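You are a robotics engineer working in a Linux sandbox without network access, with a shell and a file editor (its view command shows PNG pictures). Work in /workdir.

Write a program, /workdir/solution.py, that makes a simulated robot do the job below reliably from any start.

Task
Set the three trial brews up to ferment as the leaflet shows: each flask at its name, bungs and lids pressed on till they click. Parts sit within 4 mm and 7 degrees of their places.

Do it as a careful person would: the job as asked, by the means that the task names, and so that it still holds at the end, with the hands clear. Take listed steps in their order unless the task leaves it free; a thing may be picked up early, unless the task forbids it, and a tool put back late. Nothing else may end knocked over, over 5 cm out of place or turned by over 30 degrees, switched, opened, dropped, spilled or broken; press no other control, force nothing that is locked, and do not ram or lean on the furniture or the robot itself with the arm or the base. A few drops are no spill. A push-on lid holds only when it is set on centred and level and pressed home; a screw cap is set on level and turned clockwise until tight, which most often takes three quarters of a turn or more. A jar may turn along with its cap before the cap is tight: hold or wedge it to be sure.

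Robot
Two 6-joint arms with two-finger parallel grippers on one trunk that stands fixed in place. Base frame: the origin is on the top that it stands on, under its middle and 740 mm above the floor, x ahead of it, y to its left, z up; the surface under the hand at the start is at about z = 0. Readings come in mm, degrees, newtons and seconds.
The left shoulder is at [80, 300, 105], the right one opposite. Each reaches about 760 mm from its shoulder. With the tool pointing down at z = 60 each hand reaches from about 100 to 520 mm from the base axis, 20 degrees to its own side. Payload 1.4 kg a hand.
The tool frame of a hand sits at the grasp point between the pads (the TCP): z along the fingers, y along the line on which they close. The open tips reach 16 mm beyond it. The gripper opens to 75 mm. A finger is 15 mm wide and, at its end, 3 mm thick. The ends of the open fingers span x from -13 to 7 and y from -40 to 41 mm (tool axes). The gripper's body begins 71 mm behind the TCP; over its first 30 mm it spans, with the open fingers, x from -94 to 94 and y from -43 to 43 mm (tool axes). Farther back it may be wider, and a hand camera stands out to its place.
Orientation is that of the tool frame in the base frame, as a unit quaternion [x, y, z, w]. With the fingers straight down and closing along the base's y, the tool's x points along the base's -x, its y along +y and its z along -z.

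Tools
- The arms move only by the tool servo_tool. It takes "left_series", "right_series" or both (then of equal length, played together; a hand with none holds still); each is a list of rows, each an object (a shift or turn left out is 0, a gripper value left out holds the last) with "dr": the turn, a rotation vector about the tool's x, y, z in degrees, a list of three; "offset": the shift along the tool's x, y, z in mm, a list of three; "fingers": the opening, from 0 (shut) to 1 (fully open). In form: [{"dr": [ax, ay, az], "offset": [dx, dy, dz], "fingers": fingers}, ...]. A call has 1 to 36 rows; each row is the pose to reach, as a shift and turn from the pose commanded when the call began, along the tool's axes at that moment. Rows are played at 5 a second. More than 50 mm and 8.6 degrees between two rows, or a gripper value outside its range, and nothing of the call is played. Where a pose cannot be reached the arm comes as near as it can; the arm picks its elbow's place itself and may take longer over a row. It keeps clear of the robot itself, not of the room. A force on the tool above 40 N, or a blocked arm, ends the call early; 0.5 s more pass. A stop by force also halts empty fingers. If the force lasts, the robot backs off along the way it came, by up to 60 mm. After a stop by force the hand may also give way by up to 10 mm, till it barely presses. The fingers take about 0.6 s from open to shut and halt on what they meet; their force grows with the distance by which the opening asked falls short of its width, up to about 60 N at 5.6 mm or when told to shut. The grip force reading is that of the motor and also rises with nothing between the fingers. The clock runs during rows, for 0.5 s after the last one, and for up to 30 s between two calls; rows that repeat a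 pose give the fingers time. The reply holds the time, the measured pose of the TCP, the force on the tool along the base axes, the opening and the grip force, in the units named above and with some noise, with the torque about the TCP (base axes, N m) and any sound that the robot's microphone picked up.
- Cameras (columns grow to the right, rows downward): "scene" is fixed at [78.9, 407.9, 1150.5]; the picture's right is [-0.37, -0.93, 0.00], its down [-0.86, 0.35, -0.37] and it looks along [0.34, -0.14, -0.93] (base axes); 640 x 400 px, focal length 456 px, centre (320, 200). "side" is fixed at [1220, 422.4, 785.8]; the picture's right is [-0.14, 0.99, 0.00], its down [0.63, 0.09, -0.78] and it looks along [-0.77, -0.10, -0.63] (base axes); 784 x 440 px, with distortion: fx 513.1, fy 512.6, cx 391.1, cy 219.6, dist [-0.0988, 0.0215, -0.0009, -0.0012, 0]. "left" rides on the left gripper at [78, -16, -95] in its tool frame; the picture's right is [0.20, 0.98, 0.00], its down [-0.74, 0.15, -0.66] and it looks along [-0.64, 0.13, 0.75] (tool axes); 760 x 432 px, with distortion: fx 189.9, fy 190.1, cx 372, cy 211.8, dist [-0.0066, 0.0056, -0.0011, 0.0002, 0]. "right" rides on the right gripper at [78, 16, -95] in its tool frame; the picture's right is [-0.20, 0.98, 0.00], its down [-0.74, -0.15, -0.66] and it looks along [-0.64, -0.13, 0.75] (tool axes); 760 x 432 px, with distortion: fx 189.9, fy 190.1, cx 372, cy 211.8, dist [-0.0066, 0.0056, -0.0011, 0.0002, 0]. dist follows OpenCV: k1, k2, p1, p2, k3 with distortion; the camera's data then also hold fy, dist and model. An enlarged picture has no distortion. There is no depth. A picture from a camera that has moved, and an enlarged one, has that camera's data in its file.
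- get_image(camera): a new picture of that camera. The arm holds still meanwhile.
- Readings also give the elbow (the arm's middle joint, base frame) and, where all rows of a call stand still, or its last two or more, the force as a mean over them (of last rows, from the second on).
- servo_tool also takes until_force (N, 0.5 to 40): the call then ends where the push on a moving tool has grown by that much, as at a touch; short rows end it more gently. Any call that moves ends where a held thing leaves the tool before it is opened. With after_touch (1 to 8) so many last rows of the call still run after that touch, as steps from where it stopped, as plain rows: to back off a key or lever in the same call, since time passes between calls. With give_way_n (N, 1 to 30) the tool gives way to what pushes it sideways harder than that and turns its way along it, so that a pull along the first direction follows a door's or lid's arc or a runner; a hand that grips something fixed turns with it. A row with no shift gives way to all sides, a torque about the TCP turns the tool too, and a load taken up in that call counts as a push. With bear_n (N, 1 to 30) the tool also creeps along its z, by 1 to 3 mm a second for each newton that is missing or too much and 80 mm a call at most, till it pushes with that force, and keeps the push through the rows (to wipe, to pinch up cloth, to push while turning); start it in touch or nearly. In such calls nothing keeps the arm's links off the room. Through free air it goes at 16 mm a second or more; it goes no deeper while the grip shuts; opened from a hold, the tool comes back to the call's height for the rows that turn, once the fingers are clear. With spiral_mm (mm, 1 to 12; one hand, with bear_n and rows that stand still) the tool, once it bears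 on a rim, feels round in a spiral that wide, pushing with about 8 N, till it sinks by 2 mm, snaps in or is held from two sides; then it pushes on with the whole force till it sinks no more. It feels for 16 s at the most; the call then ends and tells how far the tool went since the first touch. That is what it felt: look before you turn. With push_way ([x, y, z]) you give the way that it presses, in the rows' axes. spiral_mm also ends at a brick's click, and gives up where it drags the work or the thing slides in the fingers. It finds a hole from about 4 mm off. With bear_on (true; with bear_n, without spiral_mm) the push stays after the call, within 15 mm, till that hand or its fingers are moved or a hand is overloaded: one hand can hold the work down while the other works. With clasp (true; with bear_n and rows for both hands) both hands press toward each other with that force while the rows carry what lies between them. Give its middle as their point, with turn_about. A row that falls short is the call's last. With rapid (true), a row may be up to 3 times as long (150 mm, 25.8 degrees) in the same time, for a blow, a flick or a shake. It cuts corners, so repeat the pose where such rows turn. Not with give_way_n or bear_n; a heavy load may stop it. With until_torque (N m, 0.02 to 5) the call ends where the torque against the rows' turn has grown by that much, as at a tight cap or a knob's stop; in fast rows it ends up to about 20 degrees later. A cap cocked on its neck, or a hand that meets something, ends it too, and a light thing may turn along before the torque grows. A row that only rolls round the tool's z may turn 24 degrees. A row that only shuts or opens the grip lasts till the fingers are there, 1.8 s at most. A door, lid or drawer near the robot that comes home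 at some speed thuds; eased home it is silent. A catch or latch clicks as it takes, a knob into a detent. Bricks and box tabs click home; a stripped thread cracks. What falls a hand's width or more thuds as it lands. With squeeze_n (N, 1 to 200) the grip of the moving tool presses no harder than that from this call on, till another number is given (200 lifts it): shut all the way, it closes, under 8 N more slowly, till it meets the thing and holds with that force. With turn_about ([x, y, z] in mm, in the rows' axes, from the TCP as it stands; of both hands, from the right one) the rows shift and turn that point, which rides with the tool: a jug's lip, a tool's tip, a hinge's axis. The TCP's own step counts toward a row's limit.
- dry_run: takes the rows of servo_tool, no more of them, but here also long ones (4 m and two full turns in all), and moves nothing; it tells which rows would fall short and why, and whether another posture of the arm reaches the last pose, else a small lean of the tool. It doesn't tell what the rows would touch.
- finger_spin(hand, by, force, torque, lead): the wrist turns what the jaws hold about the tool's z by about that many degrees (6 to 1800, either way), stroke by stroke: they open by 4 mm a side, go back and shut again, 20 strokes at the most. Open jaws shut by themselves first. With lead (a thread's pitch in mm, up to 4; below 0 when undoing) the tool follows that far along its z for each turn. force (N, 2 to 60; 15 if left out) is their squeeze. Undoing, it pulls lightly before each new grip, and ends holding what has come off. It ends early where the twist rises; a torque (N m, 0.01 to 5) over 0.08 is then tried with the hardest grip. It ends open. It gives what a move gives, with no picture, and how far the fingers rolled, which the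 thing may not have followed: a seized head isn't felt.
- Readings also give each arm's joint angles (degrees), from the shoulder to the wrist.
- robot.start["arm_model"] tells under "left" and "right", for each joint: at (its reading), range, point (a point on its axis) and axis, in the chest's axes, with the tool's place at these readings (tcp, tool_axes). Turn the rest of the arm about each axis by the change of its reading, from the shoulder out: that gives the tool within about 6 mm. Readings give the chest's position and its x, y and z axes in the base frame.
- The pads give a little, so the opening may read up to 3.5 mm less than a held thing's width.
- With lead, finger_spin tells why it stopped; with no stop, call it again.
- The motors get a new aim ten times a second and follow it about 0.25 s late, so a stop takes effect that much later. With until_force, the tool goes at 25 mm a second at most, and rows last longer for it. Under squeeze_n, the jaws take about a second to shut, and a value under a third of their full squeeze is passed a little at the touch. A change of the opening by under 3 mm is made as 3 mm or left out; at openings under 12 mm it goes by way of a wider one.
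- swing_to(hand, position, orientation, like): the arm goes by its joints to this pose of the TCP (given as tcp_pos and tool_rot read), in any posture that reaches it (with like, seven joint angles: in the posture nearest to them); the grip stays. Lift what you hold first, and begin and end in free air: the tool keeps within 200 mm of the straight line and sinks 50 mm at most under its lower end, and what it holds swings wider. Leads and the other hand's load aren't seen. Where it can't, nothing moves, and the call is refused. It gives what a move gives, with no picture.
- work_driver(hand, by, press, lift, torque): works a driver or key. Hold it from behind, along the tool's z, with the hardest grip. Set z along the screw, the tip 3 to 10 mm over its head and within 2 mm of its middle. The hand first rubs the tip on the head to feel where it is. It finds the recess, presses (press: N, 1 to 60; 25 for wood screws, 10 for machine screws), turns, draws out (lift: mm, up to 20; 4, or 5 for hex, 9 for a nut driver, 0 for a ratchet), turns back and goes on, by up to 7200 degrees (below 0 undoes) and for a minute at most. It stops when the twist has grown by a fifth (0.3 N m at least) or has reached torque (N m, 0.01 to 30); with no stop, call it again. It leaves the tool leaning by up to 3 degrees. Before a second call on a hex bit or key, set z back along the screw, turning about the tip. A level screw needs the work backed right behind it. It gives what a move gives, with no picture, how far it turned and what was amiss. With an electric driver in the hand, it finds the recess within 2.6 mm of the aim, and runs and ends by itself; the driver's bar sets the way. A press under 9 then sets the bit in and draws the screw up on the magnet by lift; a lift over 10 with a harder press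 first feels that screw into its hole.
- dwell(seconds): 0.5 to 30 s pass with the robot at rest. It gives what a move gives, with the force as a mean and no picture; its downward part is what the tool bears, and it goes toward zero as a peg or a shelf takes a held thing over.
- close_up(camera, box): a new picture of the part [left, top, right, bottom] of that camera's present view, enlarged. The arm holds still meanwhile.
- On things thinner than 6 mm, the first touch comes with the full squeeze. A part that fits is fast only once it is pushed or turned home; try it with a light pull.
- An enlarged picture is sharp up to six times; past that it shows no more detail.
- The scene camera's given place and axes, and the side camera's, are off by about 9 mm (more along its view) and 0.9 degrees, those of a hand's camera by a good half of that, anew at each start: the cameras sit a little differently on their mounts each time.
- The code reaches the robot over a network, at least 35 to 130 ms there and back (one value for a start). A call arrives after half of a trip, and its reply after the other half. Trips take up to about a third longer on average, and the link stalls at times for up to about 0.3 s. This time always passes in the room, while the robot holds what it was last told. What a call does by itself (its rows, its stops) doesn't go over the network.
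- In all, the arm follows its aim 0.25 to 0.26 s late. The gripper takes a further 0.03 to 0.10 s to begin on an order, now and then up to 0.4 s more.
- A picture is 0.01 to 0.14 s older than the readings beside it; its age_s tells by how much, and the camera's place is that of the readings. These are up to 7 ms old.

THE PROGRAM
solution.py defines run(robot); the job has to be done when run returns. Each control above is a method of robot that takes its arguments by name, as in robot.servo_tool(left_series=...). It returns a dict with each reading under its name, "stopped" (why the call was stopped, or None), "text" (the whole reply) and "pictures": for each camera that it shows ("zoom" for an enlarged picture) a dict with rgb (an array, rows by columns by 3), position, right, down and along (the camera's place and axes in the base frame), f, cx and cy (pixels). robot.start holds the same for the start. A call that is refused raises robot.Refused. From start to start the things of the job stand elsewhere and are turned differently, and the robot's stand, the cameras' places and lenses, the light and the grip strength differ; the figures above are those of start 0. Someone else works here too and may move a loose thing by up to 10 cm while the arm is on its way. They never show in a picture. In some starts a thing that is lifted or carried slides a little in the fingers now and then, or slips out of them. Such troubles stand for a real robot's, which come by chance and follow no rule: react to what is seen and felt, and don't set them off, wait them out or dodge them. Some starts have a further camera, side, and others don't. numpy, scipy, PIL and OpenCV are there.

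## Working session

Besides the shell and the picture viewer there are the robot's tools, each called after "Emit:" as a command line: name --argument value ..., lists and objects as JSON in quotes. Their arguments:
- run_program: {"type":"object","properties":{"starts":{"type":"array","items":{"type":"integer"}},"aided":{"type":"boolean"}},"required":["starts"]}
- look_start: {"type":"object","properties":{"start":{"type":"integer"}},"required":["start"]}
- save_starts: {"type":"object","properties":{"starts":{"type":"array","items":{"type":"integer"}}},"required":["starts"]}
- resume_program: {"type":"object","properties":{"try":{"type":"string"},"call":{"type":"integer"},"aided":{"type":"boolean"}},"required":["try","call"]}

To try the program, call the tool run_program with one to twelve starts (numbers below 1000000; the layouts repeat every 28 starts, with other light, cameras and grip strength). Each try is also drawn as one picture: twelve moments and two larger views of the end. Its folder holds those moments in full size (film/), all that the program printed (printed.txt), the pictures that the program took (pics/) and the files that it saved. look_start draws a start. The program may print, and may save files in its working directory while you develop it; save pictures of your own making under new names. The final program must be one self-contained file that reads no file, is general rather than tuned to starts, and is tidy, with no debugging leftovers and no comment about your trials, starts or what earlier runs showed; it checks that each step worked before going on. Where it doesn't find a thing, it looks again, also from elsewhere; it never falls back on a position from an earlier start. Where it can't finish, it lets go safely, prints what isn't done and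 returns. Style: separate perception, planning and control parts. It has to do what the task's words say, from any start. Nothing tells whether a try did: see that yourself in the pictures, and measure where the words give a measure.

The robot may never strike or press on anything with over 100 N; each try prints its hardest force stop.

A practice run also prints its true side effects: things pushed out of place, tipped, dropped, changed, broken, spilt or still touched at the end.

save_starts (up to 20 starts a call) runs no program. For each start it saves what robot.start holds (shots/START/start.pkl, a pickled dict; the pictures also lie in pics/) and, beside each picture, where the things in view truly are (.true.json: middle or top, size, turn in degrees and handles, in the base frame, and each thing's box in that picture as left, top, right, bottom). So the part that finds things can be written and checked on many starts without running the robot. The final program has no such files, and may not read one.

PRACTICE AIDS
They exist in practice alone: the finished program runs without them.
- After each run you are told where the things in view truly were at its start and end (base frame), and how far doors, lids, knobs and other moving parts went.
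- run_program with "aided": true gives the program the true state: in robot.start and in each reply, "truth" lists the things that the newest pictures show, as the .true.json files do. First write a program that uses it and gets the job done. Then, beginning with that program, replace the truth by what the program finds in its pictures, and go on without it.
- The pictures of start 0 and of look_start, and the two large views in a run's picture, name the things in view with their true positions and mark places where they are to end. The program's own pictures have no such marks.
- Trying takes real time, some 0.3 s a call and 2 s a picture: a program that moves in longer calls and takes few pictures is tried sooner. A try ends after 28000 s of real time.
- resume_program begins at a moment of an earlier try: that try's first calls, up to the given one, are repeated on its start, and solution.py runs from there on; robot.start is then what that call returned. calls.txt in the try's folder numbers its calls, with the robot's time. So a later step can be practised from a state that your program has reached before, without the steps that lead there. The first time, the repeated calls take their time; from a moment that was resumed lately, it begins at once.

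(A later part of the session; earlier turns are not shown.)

```bash
cd /workdir && cat src/i_control* src/a_base* tools/debug.py
```

```text
# ======================================================================================
# CONTROL: moving a soft arm exactly
# ======================================================================================

class Stopped(Failure):
    """The robot ended a move early."""


class Arm:
    """Drives one arm. Goals are true poses; the commands lead them by what friction and load take away."""

    ROW_SHIFT, ROW_TURN, ROWS = 50.0, 8.6 * DEG, 36
    MOST_LEAD = 11 * DEG          # a large joint that trails its command by more counts as blocked
    READING_WEIGHTS = 1 / np.array([0.1, 0.1, 0.1, 0.001, 0.001, 0.001]) ** 2

    def __init__(self, link, world, side):
        self.link, self.world, self.side = link, world, side
        self.hand = world.hands[side]
        self.kinematics = self.hand.kinematics
        self.push = np.zeros(3)          # the force that the tool is to exert
        self.bias = np.zeros(6)          # what the last approaches fell short by
        self.in_step = False             # whether the commanded pose is known exactly
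        self._read(link.start)
        self.hand.command, self.hand.home = self.hand.read, self.hand.pose[:3, 3]

    def _read(self, reply):
        """The joint angles are coarse; the tool's pose sharpens them."""
        posture = self.kinematics.from_reading(reply[self.side + "_joint angles"])
        tool, jacobian = self.kinematics.forward(posture), self.kinematics.jacobian(posture)
        turned = Rotation.from_quat(reply[self.side + "_tool_rot"]) * Rotation.from_matrix(tool[:3, :3].T)
        miss = np.r_[reply[self.side + "_tcp_pos"] - tool[:3, 3], turned.as_rotvec()]
        weighted = jacobian.T * self.READING_WEIGHTS
        step = np.linalg.solve(weighted @ jacobian + np.eye(6) / (0.04 * DEG) ** 2, weighted @ miss)
        self.world.set_posture(self.hand, posture + step)
        self.hand.opening, self.grip_force = reply[self.side + "_width"], reply[self.side + "_finger_force"]

    def synchronise(self):
        """Makes the robot's commanded pose, from which rows are counted, a known one. Needs free air."""
        if not self.in_step:
            self._swing(self._command(self.hand.posture))

    def _swing(self, command):
        tool = self.kinematics.forward(command)
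        reply = self.link.call("swing_to", hand=self.side, position=tool[:3, 3].tolist(),
                               orientation=Rotation.from_matrix(tool[:3, :3]).as_quat().tolist(),
                               like=self.kinematics.to_reading(command))
        self._read(reply)
        self.hand.command, self.in_step = command, not reply["stopped"]
        if reply["stopped"]:
            self.hand.command = self.hand.read
            raise Stopped(reply["stopped"])

    def _command(self, posture, way=0.0, push=None):
        """What to command to have a true posture, with the joints moving the given way (-1 to 1)."""
        lag = self.kinematics.lag_for(posture, self.push if push is None else push)
        lag += way * self.kinematics.friction(posture, lag) + self.bias
        command = posture - self.hand.departure(posture - self.hand.errors[0], lag) + lag
        return np.clip(command, self.kinematics.low + 0.3 * DEG, self.kinematics.high - 0.3 * DEG)

    def _bearable(self, posture):
        """The most force, up or down, with which rows may end: far from its command, the arm counts as blocked."""
        give = np.linalg.norm(self.kinematics.jacobian(posture)[:3] @ self.kinematics.lag_for(posture, UP))
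        return 22 / max(give - 4, 1.4)

    def _row_lengths(self, postures):
        """The steps between postures, as shares of the longest row."""
        tools = self.kinematics.forward(postures)
        shifts = np.linalg.norm(np.diff(tools[:, :3, 3], axis=0), axis=1)
        turns = Rotation.from_matrix(tools[:-1, :3, :3].transpose(0, 2, 1) @ tools[1:, :3, :3]).magnitude()
        return np.maximum(shifts / self.ROW_SHIFT, turns / self.ROW_TURN)

    def _play(self, commands, fingers=None, **options):
        path = np.vstack([self.hand.command, commands])
        path = np.concatenate([np.linspace(a, b, int(length / 0.9) + 2)[1:]
                               for (a, b), length in zip(itertools.pairwise(path), self._row_lengths(path))])
        for batch in np.array_split(path, 1 + (len(path) - 1) // self.ROWS):
            twists = [frame_to_twist(inverse(self.kinematics.forward(self.hand.command)) @ tool)
                      for tool in self.kinematics.forward(batch)]
            rows = [{"offset": twist[:3].tolist(), "dr": np.degrees(twist[3:]).tolist()} for twist in twists]
            if fingers is not None:
                rows = [{**row, "fingers": fingers} for row in rows]
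            reply = self.link.call("servo_tool", **{self.side + "_series": rows}, **options)
            self.hand.command = batch[-1]
            self._read(reply)
            if reply["stopped"]:
                self.hand.command, self.bias, self.in_step = self.hand.read, np.zeros(6), False
                raise Stopped(reply["stopped"])
            short = re.search(r"out of reach\D*(\d+)(.*)", reply["text"])
            if short:
                self.hand.command, self.bias, self.in_step = batch[int(short[1]) - 1], np.zeros(6), False
                self.world.berth += 4 * ("meet" in short[2])
                raise Stopped(short[0])

    def _move(self, postures, ways):
        """Goes through true postures: by rows, or in short swings where the load is too much for rows."""
        commands = [self._command(posture, way) for posture, way in zip(postures, ways)]
        if self.push[2] > min(map(self._bearable, postures)):
            for command in commands[::-2][::-1]:
                self._swing(command)
        else:
            self._play(commands)

    def _postures(self, poses):
        postures = self.hand.posture_for(poses)
        if np.any(self.hand.room(postures) < -2 * DEG):
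            raise Failure("the arm can't reach there")
        return postures

    def follow_postures(self, postures, pace):
        """Goes from where the arm is through true postures, easing in and out. pace: share of the longest row."""
        postures = np.vstack([self.hand.posture, postures])
        along = np.r_[0, np.cumsum(self._row_lengths(postures) + 1e-9)]
        count = int(along[-1] / pace) + 5
        steps = np.minimum(np.minimum(np.arange(count) + 1, count - 0.5 - np.arange(count)), 4)
        marks = np.cumsum(steps) * along[-1] / steps.sum()
        rows, before = (np.array([np.interp(at, along, joint) for joint in postures.T]).T for at in (marks, marks - 0.2))
        self._move(rows, np.tanh((rows - before) / (0.15 * DEG)))

    def follow(self, poses, pace):
        self.bias = np.zeros(6)
        self.follow_postures(self._postures(poses), pace)

    def glide(self, goal, pace=0.15):
        """Goes straight to a pose."""
        start = self.hand.pose
        twist = frame_to_twist(inverse(start) @ goal)
        shares = np.linspace(0, 1, int(np.linalg.norm(twist[:3]) / 8) + 2)[1:]
        self.follow_postures(self._postures(np.array([start @ twist_to_frame(s * twist) for s in shares])), pace)

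    def back_off(self, shift, pace):
        """Goes straight by a shift, leaning the tool no more than the joints need."""
        start, postures = self.hand.pose, []
        leaned = frame(start[:3, 3], start[:3, :3] @ turn(1, np.array(sorted(range(-60, 61), key=abs)) * DEG))
        room = self.hand.room(self.hand.posture)
        for distance in np.linspace(0, np.linalg.norm(shift), 30)[1:]:
            choices = self.hand.posture_for(shifted(leaned, distance * unit(shift)))
            postures += list(choices[self.hand.room(choices) > min(room + 0.03 * DEG * distance, 2 * DEG)][:1])
        if not postures:
            raise Failure("the arm can't back off")
        self.follow_postures(postures, pace)

    def come_in(self, goal, start):
        """Backs off and brings every joint up to its goal from one side, so that friction acts as foreseen."""
        end, begin = self._postures(np.array([goal, start]))
        way = np.where(np.abs(end - begin) > 0.2 * DEG, np.sign(end - begin), 1)
        run = way * np.maximum(np.abs(end - begin), 0.7 * DEG)
        postures = end - run * np.array([1, 1, 0.75, 0.5, 0.3, 0.15, 0.05, 0])[:, None]
        self._move(postures, [np.sign(postures[0] - self.hand.posture)] * 2 + [way] * 6)
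        self.bias += 0.6 * np.clip(end - self.hand.posture, -1.5 * DEG, 1.5 * DEG)

    def bear(self, force, posture=None, rows=3):
        """Changes the force with which the tool bears down, while it stays where it is or goes to a posture.

        The force grows over several calls, lest the robot take the arm for blocked.
        """
        self.push = -force * UP
        command = self._command(self.hand.posture if posture is None else posture)
        self.world.shake(self.hand)
        lead_before, lead = self._row_lengths(np.array([self.hand.command, self.hand.read, command]))
        with contextlib.suppress(Stopped):
            for aim in np.linspace(self.hand.command, command, max(int((lead - lead_before) / 0.95), 0) + 2)[1:-1]:
                self._ramp([aim], rows)
        self._ramp([command], rows)

    def press(self, force, goal):
        """Goes to a goal while bearing down. A hard push is eased again before the call ends."""
        posture = self._postures(goal)
        force = min(force, self.MOST_LEAD / np.abs(self.kinematics.lag_for(posture, UP)[:3]).max())
        steady = self._bearable(posture)
        if force <= steady:
            return self.bear(force, posture)
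        if -self.push[2] < steady - 2:
            self.bear(steady, posture)
        self.push = -steady * UP
        hard, eased = self._command(posture, push=-force * UP), self._command(posture)
        self.world.shake(self.hand)
        self._ramp([self.hand.command + hard - eased, hard, hard, eased], 3)

    def _ramp(self, commands, rows):
        ramps = [np.linspace(a, b, rows + 1)[1:] for a, b in itertools.pairwise([self.hand.command, *commands])]
        self._play(np.vstack([*ramps, commands[-1]]))

    def _at_rest(self, rows):
        """Rows that keep the arm where it is, even when the gripper shakes its friction loose."""
        self.bias = np.zeros(6)
        return [self._command(self.hand.posture)] * rows

    def open(self, width):
        for _ in range(3):
            if abs(width - self.hand.opening) > 3:
                with contextlib.suppress(Stopped):
                    self._play(self._at_rest(5), fingers=float(np.clip(width / OPEN, 0, 1)))

    def shut(self, squeeze):
        for _ in range(3):
            self._play(self._at_rest(10), fingers=0.0, squeeze_n=squeeze)
            if self.grip_force > 0.5 * squeeze:
                return


"""Sets up the three trial brews as the leaflet shows.

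Parts of this file:
  MODEL       frames, the arm's kinematics and the shapes of the things
  PERCEPTION  finding things in pictures, and a filter that calibrates arm and cameras from them
  PLANNING    grips and collision-free ways
  CONTROL     moving the soft arm exactly, and pressing with it
  TASK        the leaflet's steps, each checked before the next

Lengths are in mm and angles in radians, unless a name says otherwise.
"""
import contextlib
import copy
import itertools
import re

import cv2
import numpy as np
from scipy.ndimage import gaussian_filter1d
from scipy.sparse.csgraph import dijkstra
from scipy.spatial import ConvexHull, KDTree
from scipy.spatial.transform import Rotation

DEG = np.pi / 180
UP = np.array([0.0, 0.0, 1.0])


class Failure(Exception):
    """A step that can't be done as things stand."""


class Link:
    """The robot, with its refusals turned into failures and a count of the clicks that it heard."""

    def __init__(self, robot):
        self.robot, self.start, self.clicks = robot, robot.start, 0

    def call(self, control, **arguments):
        try:
            reply = getattr(self.robot, control)(**arguments)
        except self.robot.Refused as refusal:
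            raise Failure(f"{control} was refused: {refusal}") from None
        self.clicks += bool(re.search("heard:.*(snap|click)", reply["text"]))
        return reply


# ======================================================================================
# MODEL: frames
# ======================================================================================

def unit(v):
    return v / np.maximum(np.linalg.norm(v, axis=-1, keepdims=True), 1e-9)


def wrap(angle):
    return (angle + np.pi) % (2 * np.pi) - np.pi


def turn(axis, angle):
    """Rotation matrices about x, y or z (axis 0, 1, 2), for any shape of angle."""
    c, s = np.cos(angle), np.sin(angle)
    i, j = (axis + 1) % 3, (axis + 2) % 3
    out = np.zeros(np.shape(angle) + (3, 3))
    out[..., axis, axis] = 1
    out[..., i, i] = out[..., j, j] = c
    out[..., j, i] = s
    out[..., i, j] = -s
    return out


def frame(position=(0, 0, 0), rotation=np.eye(3)):
    out = np.zeros(np.broadcast_shapes(np.shape(position)[:-1], rotation.shape[:-2]) + (4, 4))
    out[..., :3, :3], out[..., :3, 3], out[..., 3, 3] = rotation, position, 1
    return out


def upright(position, yaw=0.0):
    return frame(position, turn(2, yaw))


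def inverse(pose):
    return frame(-pose[:3, :3].T @ pose[:3, 3], pose[:3, :3].T)


def apply(pose, points):
    return np.asarray(points, float) @ pose[:3, :3].T + pose[:3, 3]


def shifted(pose, shift):
    return frame(pose[..., :3, 3] + shift, pose[..., :3, :3])


def twist_to_frame(twist):
    return frame(twist[:3], cv2.Rodrigues(np.array(twist[3:], float))[0])


def frame_to_twist(pose):
    return np.r_[pose[:3, 3], Rotation.from_matrix(pose[:3, :3]).as_rotvec()]


def yaw_of(pose):
    return np.arctan2(pose[1, 0], pose[0, 0])


def tilt_of(pose):
    return np.arccos(np.clip(pose[2, 2], -1, 1))


def cross_matrix(v):
    return np.array([[0, -v[2], v[1]], [v[2], 0, -v[0]], [-v[1], v[0], 0]])


def adjoint(pose):
    """Carries a small twist from the axes of pose into those of its parent."""
    out = np.zeros((6, 6))
    out[:3, :3] = out[3:, 3:] = pose[:3, :3]
    out[:3, 3:] = cross_matrix(pose[:3, 3]) @ pose[:3, :3]
    return out


# ======================================================================================
# MODEL: the arm
# ======================================================================================

TOOL_DOWN = np.diag([-1.0, 1.0, -1.0])


def tool_rotation(heading, pitch, bank=0.0):
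    """A tool that leans from straight down by pitch towards heading, its closing line off level by bank."""
    return turn(2, heading) @ turn(0, bank) @ turn(1, -np.asarray(pitch)) @ TOOL_DOWN


def tool_angles(tool):
    """Heading, pitch and bank, for any batch of tool poses."""
    return (np.arctan2(-tool[..., 0, 1], tool[..., 1, 1]), np.arctan2(-tool[..., 2, 0], -tool[..., 2, 2]),
            np.arcsin(np.clip(tool[..., 2, 1], -1, 1)))


class Kinematics:
    """One arm. Joints are counted from the posture with the upper arm up and the tool down."""

    AXES = (2, 1, 1, 1, 0, 2)
    LINKS = np.array([[20, 0, 105], [0, 0, 264], [245, 0, 60], [0, 0, -74], [0, 0, 0], [-44, 0, -166.3]])
    MASSES = ((1, (0, 0, 132), 1.47), (2, (122, 0, 54), 0.98), (3, (0, 0, -50), 0.47),
              (4, (0, 0, -10), 0.4), (5, (0, 0, -70), 0.7))
    STIFFNESS = np.array([80.0, 80, 80, 10, 10, 10])                 # N m per radian
    # How far a moving joint stops short: without load, and for each N m of its motor.
    FRICTION = np.array([[0.25, 0.12, 0.1, 0.1, 0.32, 0.4], [0.05, 0.067, 0.065, 0.28, 0.28, 0.28]]) * DEG

    def __init__(self, side):
        self.side = side
        self.sign = 1 if side == "left" else -1
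        self.base = np.array([60.0, 300 * self.sign, 0])
        self.low = np.array([-160.5 - 12.5 * self.sign, -88, -88, -178, -88, -118]) * DEG
        self.high = np.array([160.5 - 12.5 * self.sign, 118, 85, -2, 88, 118]) * DEG

    def from_reading(self, angles):
        a, s = angles, self.sign
        return np.array([-s * a[0], a[1], a[3] - 90, a[4] - 90, s * (a[5] - 90), s * a[6]]) * DEG

    def to_reading(self, q):
        q, s = np.degrees(q).tolist(), self.sign
        return [-s * q[0], q[1], 0.0, q[2] + 90, q[3] + 90, s * q[4] + 90, s * q[5]]

    def links(self, q):
        """Origins and rotations of the six links, and the TCP, for any batch of postures."""
        q = np.asarray(q, float)
        origin, rotation = np.broadcast_to(self.base, q.shape[:-1] + (3,)), np.eye(3)
        origins, rotations = [], []
        for j, axis in enumerate(self.AXES):
            rotation = rotation @ turn(axis, q[..., j])
            origins.append(origin)
            rotations.append(rotation)
            origin = origin + rotation @ self.LINKS[j]
        return np.stack(origins, -2), np.stack(rotations, -3), origin

    def forward(self, q):
        _, rotations, tcp = self.links(q)
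        return frame(tcp, rotations[..., 5, :, :] @ TOOL_DOWN)

    def jacobian(self, q):
        """The TCP's shift and turn in base axes for each joint."""
        origins, rotations, tcp = self.links(q)
        axes = rotations[np.arange(6), :, self.AXES]
        return np.vstack([np.cross(axes, tcp - origins).T, axes.T])

    def lag_for(self, q, force):
        """How far the motors must aim ahead for the TCP to exert a force."""
        return 1e-3 * self.jacobian(q)[:3].T @ force / self.STIFFNESS

    def friction(self, q, lag):
        return self.FRICTION[0] + self.FRICTION[1] * np.abs(self.STIFFNESS * lag - self.gravity_torque(q))

    def gravity_torque(self, q):
        origins, rotations, _ = self.links(q)
        axes = rotations[np.arange(6), :, self.AXES]
        torque = np.zeros(6)
        for link, centre, mass in self.MASSES:
            arms = origins[link] + rotations[link] @ centre - origins[:link + 1]
            torque[:link + 1] -= 9.81e-3 * mass * (axes[:link + 1] * np.cross(arms, UP)).sum(1)
        return torque

    def inverse(self, pose):
        """Elbow-up postures for any batch of poses; NaN where the pose is too far."""
        flange = pose[..., :3, :3] @ TOOL_DOWN
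        wrist = pose[..., :3, 3] - flange @ self.LINKS[5] - self.base
        bearing = np.arctan2(wrist[..., 1], wrist[..., 0])
        rest = turn(2, -bearing) @ flange
        pitch = np.arctan2(rest[..., 0, 2], rest[..., 2, 2])
        swing = np.arcsin(np.clip(-rest[..., 1, 2], -1, 1))
        roll = np.arctan2(rest[..., 1, 0], rest[..., 1, 1])
        upper, fore, drop = self.LINKS[1, 2], np.linalg.norm(self.LINKS[2]), -self.LINKS[3, 2]
        out = np.hypot(wrist[..., 0], wrist[..., 1]) - self.LINKS[0, 0] + drop * np.sin(pitch)
        height = wrist[..., 2] - self.LINKS[0, 2] + drop * np.cos(pitch)
        cosine = (out ** 2 + height ** 2 - upper ** 2 - fore ** 2) / (2 * upper * fore)
        bend = np.arccos(np.where(np.abs(cosine) <= 1, cosine, np.nan))
        shoulder = np.arctan2(out, height) - np.arctan2(fore * np.sin(bend), upper + fore * np.cos(bend))
        elbow = bend - np.arctan2(self.LINKS[2, 0], self.LINKS[2, 2])
        return np.stack([bearing, shoulder, elbow, pitch - shoulder - elbow, swing, roll], -1)

    def room(self, q):
        """How far the nearest joint is from its limit, or the arm from full stretch; below 0 if beyond."""
        slack = (q[..., 2] + np.arctan2(self.LINKS[2, 0], self.LINKS[2, 2]) - 10 * DEG) / 2.5
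        return np.nan_to_num(np.minimum(np.minimum(q - self.low, self.high - q).min(-1), slack), nan=-1.0)




# ---- development only ----
import pickle, time, traceback, os
np.set_printoptions(precision=1, suppress=True, linewidth=200)
_LOG = open('log.txt', 'w'); _T0 = time.time(); _DEPTH = [0]; _NOTES = []
def log(*a): print(' ' * _DEPTH[0] + ' '.join(str(x) for x in a), file=_LOG, flush=True)
class Spy:
    def __init__(s, robot): s.r = robot; s.start = robot.start; s.Refused = robot.Refused; s.n = 0; s.t = 0; s.truth = robot.start.get('truth'); s.last = robot.start; s.wait = 0
    def __getattr__(s, name):
        def call(**kw):
            s.n += 1; t = time.time(); r = getattr(s.r, name)(**kw); s.wait += time.time() - t
            if 'time_s' in r: s.t = r['time_s']; s.last = r
            if r.get('truth'): s.truth = r['truth']
            odd = [l for l in r.get('text', '').split('\n') if any(w in l.lower() for w in ('heard', 'short', 'stopped', 'left the'))]
            if odd: log('!!', s.n, odd)
            return r
        return call
def _name(x):
    if isinstance(x, Body): return x.kind
    if isinstance(x, Seat): return 'on ' + (x.base.kind if x.base else 'bench')
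    if isinstance(x, (list, tuple)) and x and isinstance(x[0], Body): return '+'.join(b.kind for b in x)
    if isinstance(x, list) and x and isinstance(x[0], tuple): return ' '.join(a + ':' + b[:2] for a, b in x)
    if isinstance(x, (str, int, bool, Exception)): return str(x)
    if isinstance(x, float): return f'{x:.2f}'
    if isinstance(x, Grip): return f'h{np.degrees(x.heading):.0f}/p{np.degrees(tool_angles(x.tool)[1]):.0f}'
    return ''
def trace(cls, name, after=None):
    f = getattr(cls, name)
    def g(self, *a, **k):
        if after is None: log(f'[{SPY.n} t{SPY.t:.0f}]', name, *([self.hand.side[0].upper()] if cls is Handler else []), *[_name(x) for x in a]); _DEPTH[0] += 1
        try: r = f(self, *a, **k)
        except Failure as e:
            if not hasattr(e, 'logged'): e.logged = 1; log('FAIL', name, e); _NOTES.append(f'{SPY.n} {name}: {str(e)[:70]}')
            raise
        finally:
            if after is None: _DEPTH[0] -= 1
        if after: after(self, r, *a, **k)
        return r
    setattr(cls, name, g)
def _miss(name):
    def f(self, r, goal, *a, **k):
        h = self.hand; log(f'[{SPY.n}]', name, 'miss', h.pose[:3, 3] - goal[:3, 3], 'z', round(h.pose[2, 3], 1))
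    return f
trace(Arm, 'glide', _miss('glide')); trace(Arm, 'come_in', _miss('come_in'))
for _n in ('bear', 'press'): trace(Arm, _n, lambda s, r, push, *a, _n=_n, **k: log(f'[{SPY.n}]', _n, round(float(push), 1), s.hand.pose[:3, 3], 'F', SPY.last[s.side + '_force']))
trace(Arm, 'shut', lambda s, r, *a: log(f'[{SPY.n}] shut', s.hand.opening, SPY.last[s.side + '_finger_force']))
_Q = []; _MOVES = []; QUIET = False
_play = Arm._play
def play(self, commands, *a, **k):
    before = self.hand.read.copy(); held = self.world.carried(self.hand); prev = self.hand.command.copy()
    try: r = _play(self, commands, *a, **k)
    except Stopped:
        K = self.kinematics; gap = lambda c, q: np.linalg.norm((K.forward(c) - K.forward(q))[:3, 3]).round()
        log('lead from', gap(prev, before), 'to', gap(commands[-1], self.hand.read), np.degrees(commands[-1] - self.hand.read), 'planned', np.degrees(K.lag_for(self.hand.read, self.push)), 'F', SPY.last[self.side + '_force']); raise
    _MOVES.append(dict(n=SPY.n, side=self.side, before=before, read=self.hand.read.copy(), cmds=np.vstack([prev, commands]), push=self.push.copy(), held=held and held.kind, bias=self.bias.copy(), by=traceback.extract_stack()[-2].name))
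    return r
Arm._play = play
_sight = Eyes.sight
def sight(self, *a, **k):
    s = _sight(self, *a, **k); _Q.append('-' if s is None else f'{s.quality * 100:.0f}'); return s
Eyes.sight = sight
_LINE = []; _SEAT = [None]
def _tracked(self, ok, camera, picture, body, slack): _LINE.append(f"{body.kind}{'' if ok else ' NO'} {'/'.join(_Q[-2:])}")
trace(Eyes, 'track', _tracked)
_HEAD = [0]
def _hf(seat, b):
    if b.held: _HEAD[0] = tool_angles(b.parent.pose)[0]
    return turn(2, -_HEAD[0]) @ seat.pose[:3, :3]
def _looked(self, r, camera, bodies, slack=None):
    if _LINE:
        b, seat = bodies[-1], _SEAT[0]
        where = (('off', *(seat.offsets(b) @ _hf(seat, b).T), 'tilt', np.degrees(_hf(seat, b) @ (inverse(seat.pose) @ b.pose)[:3, 2])[:2]) if seat is not None and b not in seat.bases else ('at', b.local[:3, 3], 'tilt', round(np.degrees(tilt_of(b.pose)), 1)))
        log(f'[{SPY.n}]', camera.kind, ', '.join(_LINE), *where, *(['w', b.parent.opening] if b.held else []))
    _LINE.clear()
trace(Eyes, 'look', _looked)
trace(Eyes, 'look_round', lambda s, r, camera, picture: log(f'[{SPY.n}] round', camera.kind, ''.join(b.kind[:2] + ' ' for b in r)))
trace(Eyes, 'find_fingers', lambda s, r, camera: log('fingers', camera.kind, r))
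trace(Eyes, 'sees_float', lambda s, r, *a: log('float seen', r))
trace(Finder, '_fit', lambda s, r, camera, picture, kind, pose, *a: log(f'[{SPY.n}] fit', kind, pose[:2, 3].round(), None if r is None else (round(float(r.quality), 2), r.count)))
trace(Finder, 'search', lambda s, r, *a: log('missing', s.missing()))
trace(Finder, 'strayed', lambda s, r, camera, picture: r and log('strayed', camera.kind, [(b.kind, b.pose[:2, 3].round()) for b in r]))
trace(Finder, 'find_again', lambda s, r, thing, camera: log('again', camera.kind, thing.kind, r, thing.pose[:2, 3]))
def _true(thing): return [(t['name'][-5:], [int(v) for v in t['centre']], int(t['yaw']), t['tilt']) for t in SPY.truth or [] if np.linalg.norm(np.array(t['centre'][:2]) - thing.pose[:2, 3]) < 45]
_put = Handler.put
def put(self, seat):
    _SEAT[0] = seat; thing = self.load
    try: return _put(self, seat)
    finally:
        _SEAT[0] = None
        if SPY.truth: log('true', _true(thing))
Handler.put = put
trace(Planner, 'leaving', lambda s, r, hand, thing, seat: thing.held and log('leaving', round(r.score.max(), 2), _name(r.best(thing))))
trace(Job, 'choose', lambda s, r, *a: log('chose', r[0], round(r[1].score, 2), r[1].thing.pose[:2, 3]))
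for _n in ('park', 'take', 'put', '_lower', '_fasten', '_wring', '_let_go', 'confirm'): trace(Handler, _n)
for _n in ('survey', 'place', 'recover', 'find'): trace(Job, _n)
class _P(pickle.Pickler):
    def persistent_id(s, o):
        if o is SPY: return 'robot'
        for k, v in SHAPES.items():
            if o is v: return 'shape:' + k
        if isinstance(o, type) and globals().get(o.__name__) is o: return 'class:' + o.__name__
        if isinstance(o, np.ndarray) and o.ndim == 3 and o.shape[0] > 100: return 'none'
class _U(pickle.Unpickler):
    def persistent_load(s, p): return SPY if p == 'robot' else None if p == 'none' else SHAPES[p[6:]] if p[:6] == 'shape:' else globals()[p[6:]]
_JOB = []
def _save(self, r, *a):
    with open(f'ck_{SPY.n}.pkl', 'wb') as f: _P(f).dump(self)
    log(f'== checkpoint {SPY.n} placed {len(self.placed)} real {time.time() - _T0:.0f} wait {SPY.wait:.0f}'); _JOB[:] = [self]
    if STOP is not None and len(self.placed) >= STOP: Job.leave = lambda s: None; raise SystemExit
_KIND = {'flask stand':'stand','cider flask':'cider','plum wine flask':'plum','ginger beer flask':'ginger','catch jar':'water','airlock cup':'cup','airlock float':'float','bored bung':'bung','airlock lid':'lid','airlock holder':'holder','blow-off tube':'tube','leaflet':'leaflet'}
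def _surveyed(self, r):
    T = SPY.get_image(camera='scene').get('truth') or []; out = []
    for t in T + [t for t in SPY.start.get('truth') or [] if t['name'] not in [u['name'] for u in T]]:
        k = _KIND[t['name']]; B = self.world.all(k)
        if not B: continue
        e = [apply(b.pose, b.shape.middle)[:2] - t['centre'][:2] for b in B]; i = np.argmin(np.linalg.norm(e, axis=1))
        out.append((k, e[i], (np.degrees(yaw_of(B[i].pose)) - t['yaw'] + 90) % 180 - 90))
    if out:
        m = np.median([e for _, e, _ in out], axis=0); print('survey', SPY.n, 'shift', m.round(), [(k, (e - m).round().tolist(), round(y)) for k, e, y in out if np.linalg.norm(e - m) > 12 or k == 'leaflet'])
trace(Job, 'survey', _surveyed); trace(Job, 'survey', _save); trace(Job, 'place', _save)
def _verdict():
    T = SPY.get_image(camera='scene')['truth']; of = lambda n: [t for t in T if n in t['name']]
    st = of('stand')[0]; S = inverse(upright((*st['centre'][:2], 0), st['yaw'] * DEG)); out = []
    def rel(t, x, z): return ','.join(f'{v:.0f}' for v in apply(S, t['centre']) - (x, 6, z)).replace('-0', '0') + (f'/t{t["tilt"]}' if t['tilt'] else '')
    for v, n, z in (('cider', 'cider', 85.5), ('plum', 'plum', 85.5), ('ginger', 'ginger', 85.5), ('water', 'jar', 65.5)):
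        x = WELLS[v][0]; out.append(v[:2].upper() + ' ' + ' '.join(rel(t, x, z) for t in of(n)))
        for k, z in (('bung', 161), ('cup', 195), ('float', 203), ('lid', 235)):
            out += [k[0] + rel(t, x, z) for t in of(k) if np.hypot(*(apply(S, t['centre'])[:2] - (x, 6))) < 20]
    return ' '.join(out) + ' TUBE ' + ' '.join(rel(t, 108.7, 142) for t in of('tube'))
_run = run
def run(robot):
    global SPY
    SPY = Spy(robot)
    try:
        if RESUME:
            SPY.n = int(RESUME.split('_')[-1][:-4]); job = _U(open(RESUME, 'rb')).load()
            for H in job.handlers.values(): H.clicks = job.link.clicks; job.world.__dict__.setdefault('berth', 0.)
            (EXTRA or Job.work)(job); job.leave()
        else: _run(SPY)
    except SystemExit: pass
    except Exception: log(''.join(l for l in traceback.format_exc().splitlines(True) if ', in g' not in l and '^^' not in l and 'r = f(' not in l)); print(traceback.format_exc().strip().split('\n')[-1])
    if SPY.truth:
        try: print(_verdict())
        except Exception as e: print('no verdict', repr(e))
    if _JOB and _JOB[0].placed:
        J = _JOB[0]; print('own', ' '.join(f"{n[:2]} {','.join(f'{v:.1f}' for v in (J.placed[n, n].local[:2, 3] - WELLS[n][:2]))}" for n in VESSELS if (n, n) in J.placed))
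    pickle.dump(_MOVES, open('moves.pkl', 'wb'))
    print(f'placed {len(_JOB[0].placed) if _JOB else 0} calls {SPY.n} sim {SPY.t:.0f} real {time.time() - _T0:.0f} wait {SPY.wait:.0f}', _NOTES[:8])
```

```bash
cd /workdir && sed -n 112,152p src/e_eyes.py; cat src/h_grips.py
```

```text
        return hidden

    def in_view(self, camera, body, ignore=()):
        """The share of a body's edges that the camera would see now."""
        outline = body.shape.outline(apply(inverse(body.pose), camera.pose[:3, 3]))
        points = apply(body.pose, outline.points[outline.seen])
        return np.mean(camera.sees(points) & ~self.hidden_test(camera, ignore)(body, points)) if len(points) else 0

    # ---------------------------------------------------------------- measuring

    def sight(self, camera, picture, body, shape=None, slack=spread(0.4, 0.4)):
        """Fits a body to a picture, without believing it yet."""
        expected, _ = self.world.relation(body, camera)
        covariance = self.world.doubt(body, camera) + np.diag(slack ** 2)
        test, pose = self.hidden_test(camera), camera.pose

        def hidden(points):
            return np.zeros(len(points), bool) if shape else test(body, apply(pose, points))

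        fits = [EdgeFit(picture, looks, expected, covariance, hidden, self.rng).best()
                for looks in ([shape] if shape else body.looks)]
        return max(filter(None, fits), key=lambda fit: fit.quality, default=None)

    def believe(self, camera, body, sighting, floor=None):
        """Takes a sighting in, with the errors that a picture has beyond its noise."""
        middle = np.zeros(3) if body.shape is None else body.shape.middle
        ray = apply(inverse(sighting.pose), np.zeros(3)) - middle
        errors = np.diag((spread(0.15, 0.35) if floor is None else floor) ** 2)
        errors[:3, :3] += np.outer(ray, ray) * 0.003 ** 2
        about_middle = adjoint(frame(middle))
        errors = about_middle @ errors @ about_middle.T
        information = np.linalg.solve(np.eye(6) + sighting.information @ errors, sighting.information)
        return self.world.observe(body, camera, sighting.pose, information, sighting.twist, limit=6.5)

    def measure(self, camera, picture, body):
        """Measures a body where it is thought to be, if it shows plainly."""
        sighting = self.sight(camera, picture, body)
        return sighting is not None and sighting.quality > 0.5 and self.believe(camera, body, sighting)

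    def track(self, camera, picture, body, slack):
# ======================================================================================
# PLANNING: where things go, and how they are gripped on the way there
# ======================================================================================

HEADINGS = np.arange(48) * 7.5 * DEG


class Hold:
    """How a round thing is held. Its tools are poses in the thing's axes; those of a row differ only
    by a turn about the thing's axis, so the thing can be taken with one and left with another."""

    def __init__(self, point, depth, pitches, width, squeeze, setbacks=(), weight=0.0):
        """point: the place on the thing that is gripped; depth: how far it lies beyond the TCP; pitches: the
        least and the most lean of the tool in degrees; setbacks: how far a level tool may stay back
        where room or reach are short; squeeze and weight: in N."""
        self.point, self.depth, self.pitches = np.array(point), depth, range(pitches[0], pitches[1] + 1, 5)
        self.width, self.opening, self.squeeze = width, min(width + 26, OPEN), squeeze
        self.setbacks, self.weight = (0, *setbacks), weight

    def tools(self):
        rotations = tool_rotation(HEADINGS, np.array(self.pitches)[:, None] * DEG)
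        return np.concatenate([frame(self.point - rotations[..., 2] * (self.depth + setback * (1 - UP)), rotations)
                               for setback in self.setbacks])

    def shallowness(self, tools):
        return np.maximum(np.linalg.norm(tools[..., :3, 3] - self.point, axis=-1) - self.depth, 0)

    def tools_like(self, tool):
        return upright((0, 0, 0), HEADINGS)[None] @ tool


class TubeHold(Hold):
    """The tube is held across its level part, where it can't swing round."""

    def tools(self):
        angles = itertools.product((0, 180), self.pitches, range(-75, 76, 5))
        rotations = tool_rotation(*(np.array(list(angles)).T * DEG))
        return frame(self.point - self.depth * rotations[..., 2], rotations)[:, None]

    def tools_like(self, tool):
        return tool[None, None]


HOLDS = {
    **{name: Hold(143 * UP, 0, (15, 100), 36, 50, setbacks=(5, 10), weight=5.6) for name in BREWS},
    "water": Hold(108 * UP, 0, (15, 100), 52, 40, setbacks=(6,), weight=2.0),
    "bung": Hold(30.5 * UP, 6, (-40, 75), 38, 45),
    "cup": Hold(62 * UP, 0, (15, 100), 34, 20),
    "float": Hold(28 * UP, 6, (-40, 75), 21, 20, setbacks=(4, 8)),
    "lid": Hold(14.5 * UP, 6, (-40, 75), 42.6, 35),
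    "tube": TubeHold((TUBE_SPAN / 2, 0, 161), 4, (-15, 60), 9.6, 35),
}


class Seat:
    """A place for a thing, in the axes of its base (None is the bench). Heights count from that place."""

    def __init__(self, base, position, yaw=0.0, mouth=0.0, rest=0.0, press=0.0, sure=0.0, play=3.0, leeway=0.0, shove=0.0):
        """mouth: the height at which the thing begins to go in; rest: the height down to which it is carried;
        press: about the force in N at which it clicks; sure: the share of that from which a thing that looks
        to be down truly is; play: how far it can sit off centre; leeway: how much worse than well it may be
        aimed; shove: how far along x it is pushed once it is in."""
        self.base, self.local = base, upright(position, yaw)
        self.bases = [base] if base else []
        # The points of the thing that have to meet an opening, and the heights at which they do.
        self.tips, self.mouths = np.zeros((1, 3)), np.array([mouth])
        self.mouth, self.rest, self.press, self.sure = mouth, rest, press, sure
        self.play, self.leeway, self.shove = play, leeway, shove
        self.drop = 0.0 if press else rest
        self.hover = mouth + (18.0 if base else 30.0)

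    @property
    def pose(self):
        return self.local if self.base is None else self.base.pose @ self.local

    def aimed(self, shift):
        """The same seat, moved by a shift in the base's axes."""
        seat = copy.copy(self)
        seat.local = shifted(self.local, shift if self.base is None else shift @ self.base.pose[:3, :3])
        return seat

    def course(self, height):
        """Where the thing is carried at a height."""
        return np.array([np.interp(height, (3, 11), (self.shove, 0)), 0, height])

    def offsets(self, thing):
        """Where the thing's tips are, counted from where they are to be."""
        return apply(inverse(self.pose) @ thing.pose, self.tips) - self.tips

    def height(self, thing):
        return self.offsets(thing)[0, 2]

    def holds(self, thing):
        """Whether the thing sits here, as nearly as a camera can tell."""
        x, y, z = self.offsets(thing)[0]
        return np.hypot(x, y) < self.play + 6 and abs(z) < (5 if self.press else 3.5) and tilt_of(thing.pose) < 7 * DEG


class TubeSeat(Seat):
    """The tube's long leg goes into the jar's lid, and then its short leg into a bung."""

    COLLAR = np.array([TUBE_SPAN, 0, 116])

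    def __init__(self, bung, jar):
        super().__init__(bung, (0, 0, bung.shape.height), mouth=64, play=0.5, leeway=0.9)
        self.jar, self.bases = jar, [bung, jar]
        self.tips, self.mouths = np.array([(TUBE_SPAN, 0, 96), (0, 0, 0)]), np.array([20, 64])

    @property
    def pose(self):
        mouth = super().pose[:3, 3]
        x, y, _ = mouth - apply(self.jar.pose, self.jar.shape.height * UP)
        return upright(mouth, np.arctan2(y, x)) @ frame(-self.COLLAR)

    def course(self, height):
        hole = apply(inverse(self.pose) @ self.jar.pose, self.jar.shape.height * UP)
        return np.array([np.interp(height, (28, 50), (0, 0.7 * hole[0])), 0, height])


def well_seat(stand, name):
    """The tube hangs straightest with its two vessels as far apart as their wells allow."""
    return Seat(stand, WELLS[name], mouth=STAND_TOP - WELLS[name][2], play=2.0, leeway=0.4,
                shove={"water": 3.0, "ginger": -2.0}.get(name, 0))


def bung_seat(flask):
    return Seat(flask, (0, 0, 139), mouth=16, rest=12, press=28, play=0.5, leeway=0.1)


def cup_seat(bung):
    return Seat(bung, (0, 0, 6), mouth=22, play=0.4, leeway=0.5)


def float_seat(cup):
    return Seat(cup, FLOAT_SEAT, mouth=49, rest=41, leeway=0.6)


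def lid_seat(cup):
    return Seat(cup, (0, 0, 76), mouth=8, rest=1, press=21, sure=1.1, play=0.5, leeway=0.2)


def bench_seat(position):
    return Seat(None, position, play=10, leeway=3)


def holder_seat(holder):
    """From up here a thing can be taken with the hand leaning farther, which makes the arm reach farther."""
    return Seat(holder, (-40, 0, 32), play=10, leeway=2)


def present_seat(thing):
    """Where a thing stands now: on the bench, or as deep in something as its kind goes."""
    if thing.parent is None:
        return bench_seat(thing.local[:3, 3])
    return Seat(thing.parent, thing.local[:3, 3], yaw_of(thing.local), mouth=65 if thing.kind == "tube" else 22,
                leeway=0.4)


class Grip:
    """A pose of the tool in a thing's axes, its heading in the base's, and the shift from there to free air."""

    def __init__(self, thing, tool, heading, away):
        self.thing, self.tool, self.heading, self.away = thing, tool, heading, away

    def at(self, place, twist=0.0):
        """The tool's pose with the thing at some place. How a round thing is turned doesn't count."""
        tool = inverse(self.thing.local) if self.thing.held else self.tool
        turned = 0 if self.thing.kind == "tube" else self.heading + twist - tool_angles(place @ tool)[0]
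        return place @ upright((0, 0, 0), turned) @ tool

    def over(self, seat, height, twist=0.0):
        return self.at(seat.pose @ frame(seat.course(height)), twist)


class GripTable:
    """Grips of one hand on a thing at some pose, scored from 0 to 1; below 0 where they can't be had."""

    LEAST_GAP, LEAST_ROOM = 5.0, 2.5 * DEG

    def __init__(self, world, hand, thing, tools, pose, rise, close=(), push=0.0):
        """rise: how far the thing must go straight up from there; close: what the fingertips may come up
        to; push: the force with which the thing is pressed down."""
        hold, poses = HOLDS[thing.kind], pose @ tools
        heading, pitch, bank = tool_angles(poses)
        self.tools, self.heading, self.pitch = tools, heading, pitch
        x, y, _ = pose[:3, 3] - hand.kinematics.base
        standing = Clearance(world, hand, hold.opening, {thing: pose}, (thing, *close), alone=True)
        lifted = Clearance(world, hand, hold.width, {thing: None}, close, alone=True)
        facing = np.abs(wrap(heading - np.arctan2(y, x))) < 135 * DEG
        merit = self._merit(lifted, shifted(poses, (rise + 6) * UP), facing)
        merit = np.minimum(merit, self._merit(standing, poses, merit >= 0, push))
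        plane = turn(2, heading) @ turn(0, bank)
        aways = np.array([-46 * poses[..., :3, 2], plane @ (-5, 0, 45), plane @ (-55, 0, 8)])
        merits = np.array([self._merit(standing, shifted(poses, away), merit >= 0) - 0.02 * k
                           for k, away in enumerate(aways[:1] if thing.kind == "tube" else aways)])
        self.away = np.take_along_axis(aways, merits.argmax(0)[None, ..., None], 0)[0]
        merit = np.minimum(merit, merits.max(0))
        swing, roll = np.abs(np.nan_to_num(hand.posture_for(poses)[..., 4:])).transpose(2, 0, 1)
        lean = np.copysign(np.arccos(np.clip(-poses[..., 2, 2], -1, 1)), pitch)
        strain = 0.17 * swing + 0.11 * roll + 0.35 * np.abs(lean - 35 * DEG) + 0.07 * hold.shallowness(tools)
        self.score = np.where(merit >= 0, (0.2 + 0.8 * merit) * np.exp(-strain), -1)

    def _merit(self, clearance, poses, wanted, push=0.0):
        merit = np.full(wanted.shape, -1.0)
        gaps, room = clearance.judge(poses[wanted], push)
        merit[wanted] = np.minimum(np.minimum((gaps - self.LEAST_GAP) / 15, (room - self.LEAST_ROOM) / (7 * DEG)), 1)
        return merit

    def best(self, thing, row=0, steps=0):
        """The best grip of a row, or the one that is so many steps round from it."""
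        index = row, (self.score[row].argmax() + steps) % self.score.shape[1]
        return Grip(thing, self.tools[index], self.heading[index], self.away[index])

    def _steps_to(self, tool):
        return np.abs(wrap(self.heading[0] - tool_angles(tool)[0])).argmin() - self.score[0].argmax()

    def nearest(self, thing, tool):
        """The grip of the first row that is most like a pose of the tool."""
        return self.best(thing, steps=self._steps_to(tool))

    def span(self, thing, tool):
        """Two grips three steps apart, with free ones between them, round a pose of the tool."""
        steps = self._steps_to(tool)
        scores = np.roll(self.score[0], 3 - steps - self.score[0].argmax())
        first = steps - 3 + np.argmax([scores[k:k + 4].min() for k in range(4)])
        return [self.best(thing, steps=first), self.best(thing, steps=first + 3)]

    def sweep(self, thing):
        """Grips that turn a held thing from the best one through a quarter turn, as far as there is room."""
        free = np.roll(self.score[0], -self.score[0].argmax()) >= 0
        left, right = (np.argmin(np.r_[side[:9], False]) // 3 for side in (free[1:], free[:0:-1]))
        left = min(left, max(1, 3 - right))
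        steps = [*range(left + 1), *range(left - 1, -min(right, 3 - left) - 1, -1)]
        return [self.best(thing, steps=3 * step) for step in steps]


class Transfer:
    """The best grip for one hand to take a thing, such that it can also set it on a seat."""

    def __init__(self, hand, thing, seat, taking, leaving):
        self.hand, self.thing, self.seat = hand, thing, seat
        worse, better = np.sort([taking.score.max(1), leaving.score.max(1)], axis=0)
        scores = worse + 0.2 * worse.clip(0) * better
        self.score, self.grip = scores.max(), taking.best(thing, scores.argmax())


class Planner:
    """Chooses hands and grips, and resting places for a change of grip."""

    GOOD = 0.35
    REACH = 380.0          # from an arm's foot to where it works best

    def __init__(self, world):
        self.world = world

    def taking(self, hand, thing, seat=None):
        pose, seat = (thing.pose, present_seat(thing)) if seat is None else (seat.pose, seat)
        return GripTable(self.world, hand, thing, HOLDS[thing.kind].tools(), pose, seat.hover, seat.bases)

    def leaving(self, hand, thing, seat):
        hold = HOLDS[thing.kind]
        tools = hold.tools_like(inverse(thing.local)) if thing.parent is hand else hold.tools()
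        table = GripTable(self.world, hand, thing, tools, shifted(seat.pose, seat.drop * UP), seat.hover - seat.drop,
                          seat.bases[:1], seat.press)
        if seat.mouth and thing.kind != "tube" and not thing.held:
            table.score[table.pitch < 12 * DEG] = -1          # the thing would hide its opening from the camera
        return table

    def direct(self, things, seat):
        """The best transfer of any of these like things to a seat; None if there is none."""
        transfers = []
        for hand in self.world.hands.values():
            leaving = self.leaving(hand, things[0], seat)
            if leaving.score.max() >= 0:
                transfers += [Transfer(hand, thing, seat, self.taking(hand, thing), leaving) for thing in things]
            if any(transfer.score > self.GOOD for transfer in transfers):
                break
        return max((t for t in transfers if t.score >= 0), key=lambda transfer: transfer.score, default=None)

    def bench_seats(self, thing, hands):
        """Free places on the bench for a thing, those first that suit these hands best."""
        if thing.kind in ("cup", "tube"):
            return []
        spots = np.array(list(itertools.product(range(100, 750, 45), range(-450, 750, 45), [2.0])))
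        hulls = MAST + [hull for hand in self.world.hands.values() for hull in keep_out(hand.kinematics)]
        hulls += [hull for other in self.world.things if not other.held for hull in other.hulls()]
        gaps = np.min([hull.distance(spots) for hull in hulls], axis=0) - np.abs(thing.shape.corners[:, :2]).max()
        strain = np.max([np.abs(np.linalg.norm(spots - hand.kinematics.base, axis=1) - self.REACH)
                         for hand in hands], axis=0) + 2 * np.maximum(70 - gaps, 0)
        free = self.world.fence.on_bench(spots) & (gaps > 25)
        return [bench_seat((*spots[k, :2], 0)) for k in np.argsort(strain) if free[k]]

    def ferry(self, thing, seat):
        """The best transfer to a resting place from which the thing can go on to its seat."""
        hands, best, best_score = self.world.hands.values(), None, 0.0
        takings = {hand: self.taking(hand, thing) for hand in hands}
        leavings = {hand: self.leaving(hand, thing, seat) for hand in hands}
        for giver, taker in itertools.product(hands, hands):
            if takings[giver].score.max() < 0 or leavings[taker].score.max() < 0:
                continue
            raised = [holder_seat(self.world.one("holder"))] * (thing.kind in ("float", "lid") and not thing.parent)
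            for via in self.bench_seats(thing, (giver, taker))[:12] + raised:
                first = Transfer(giver, thing, via, takings[giver], self.leaving(giver, thing, via))
                if first.score > best_score:
                    second = Transfer(taker, thing, seat, self.taking(taker, thing, via), leavings[taker])
                    if min(first.score, second.score) > best_score:
                        best, best_score = first, min(first.score, second.score)
                if best_score > self.GOOD:
                    return best
        return best
```

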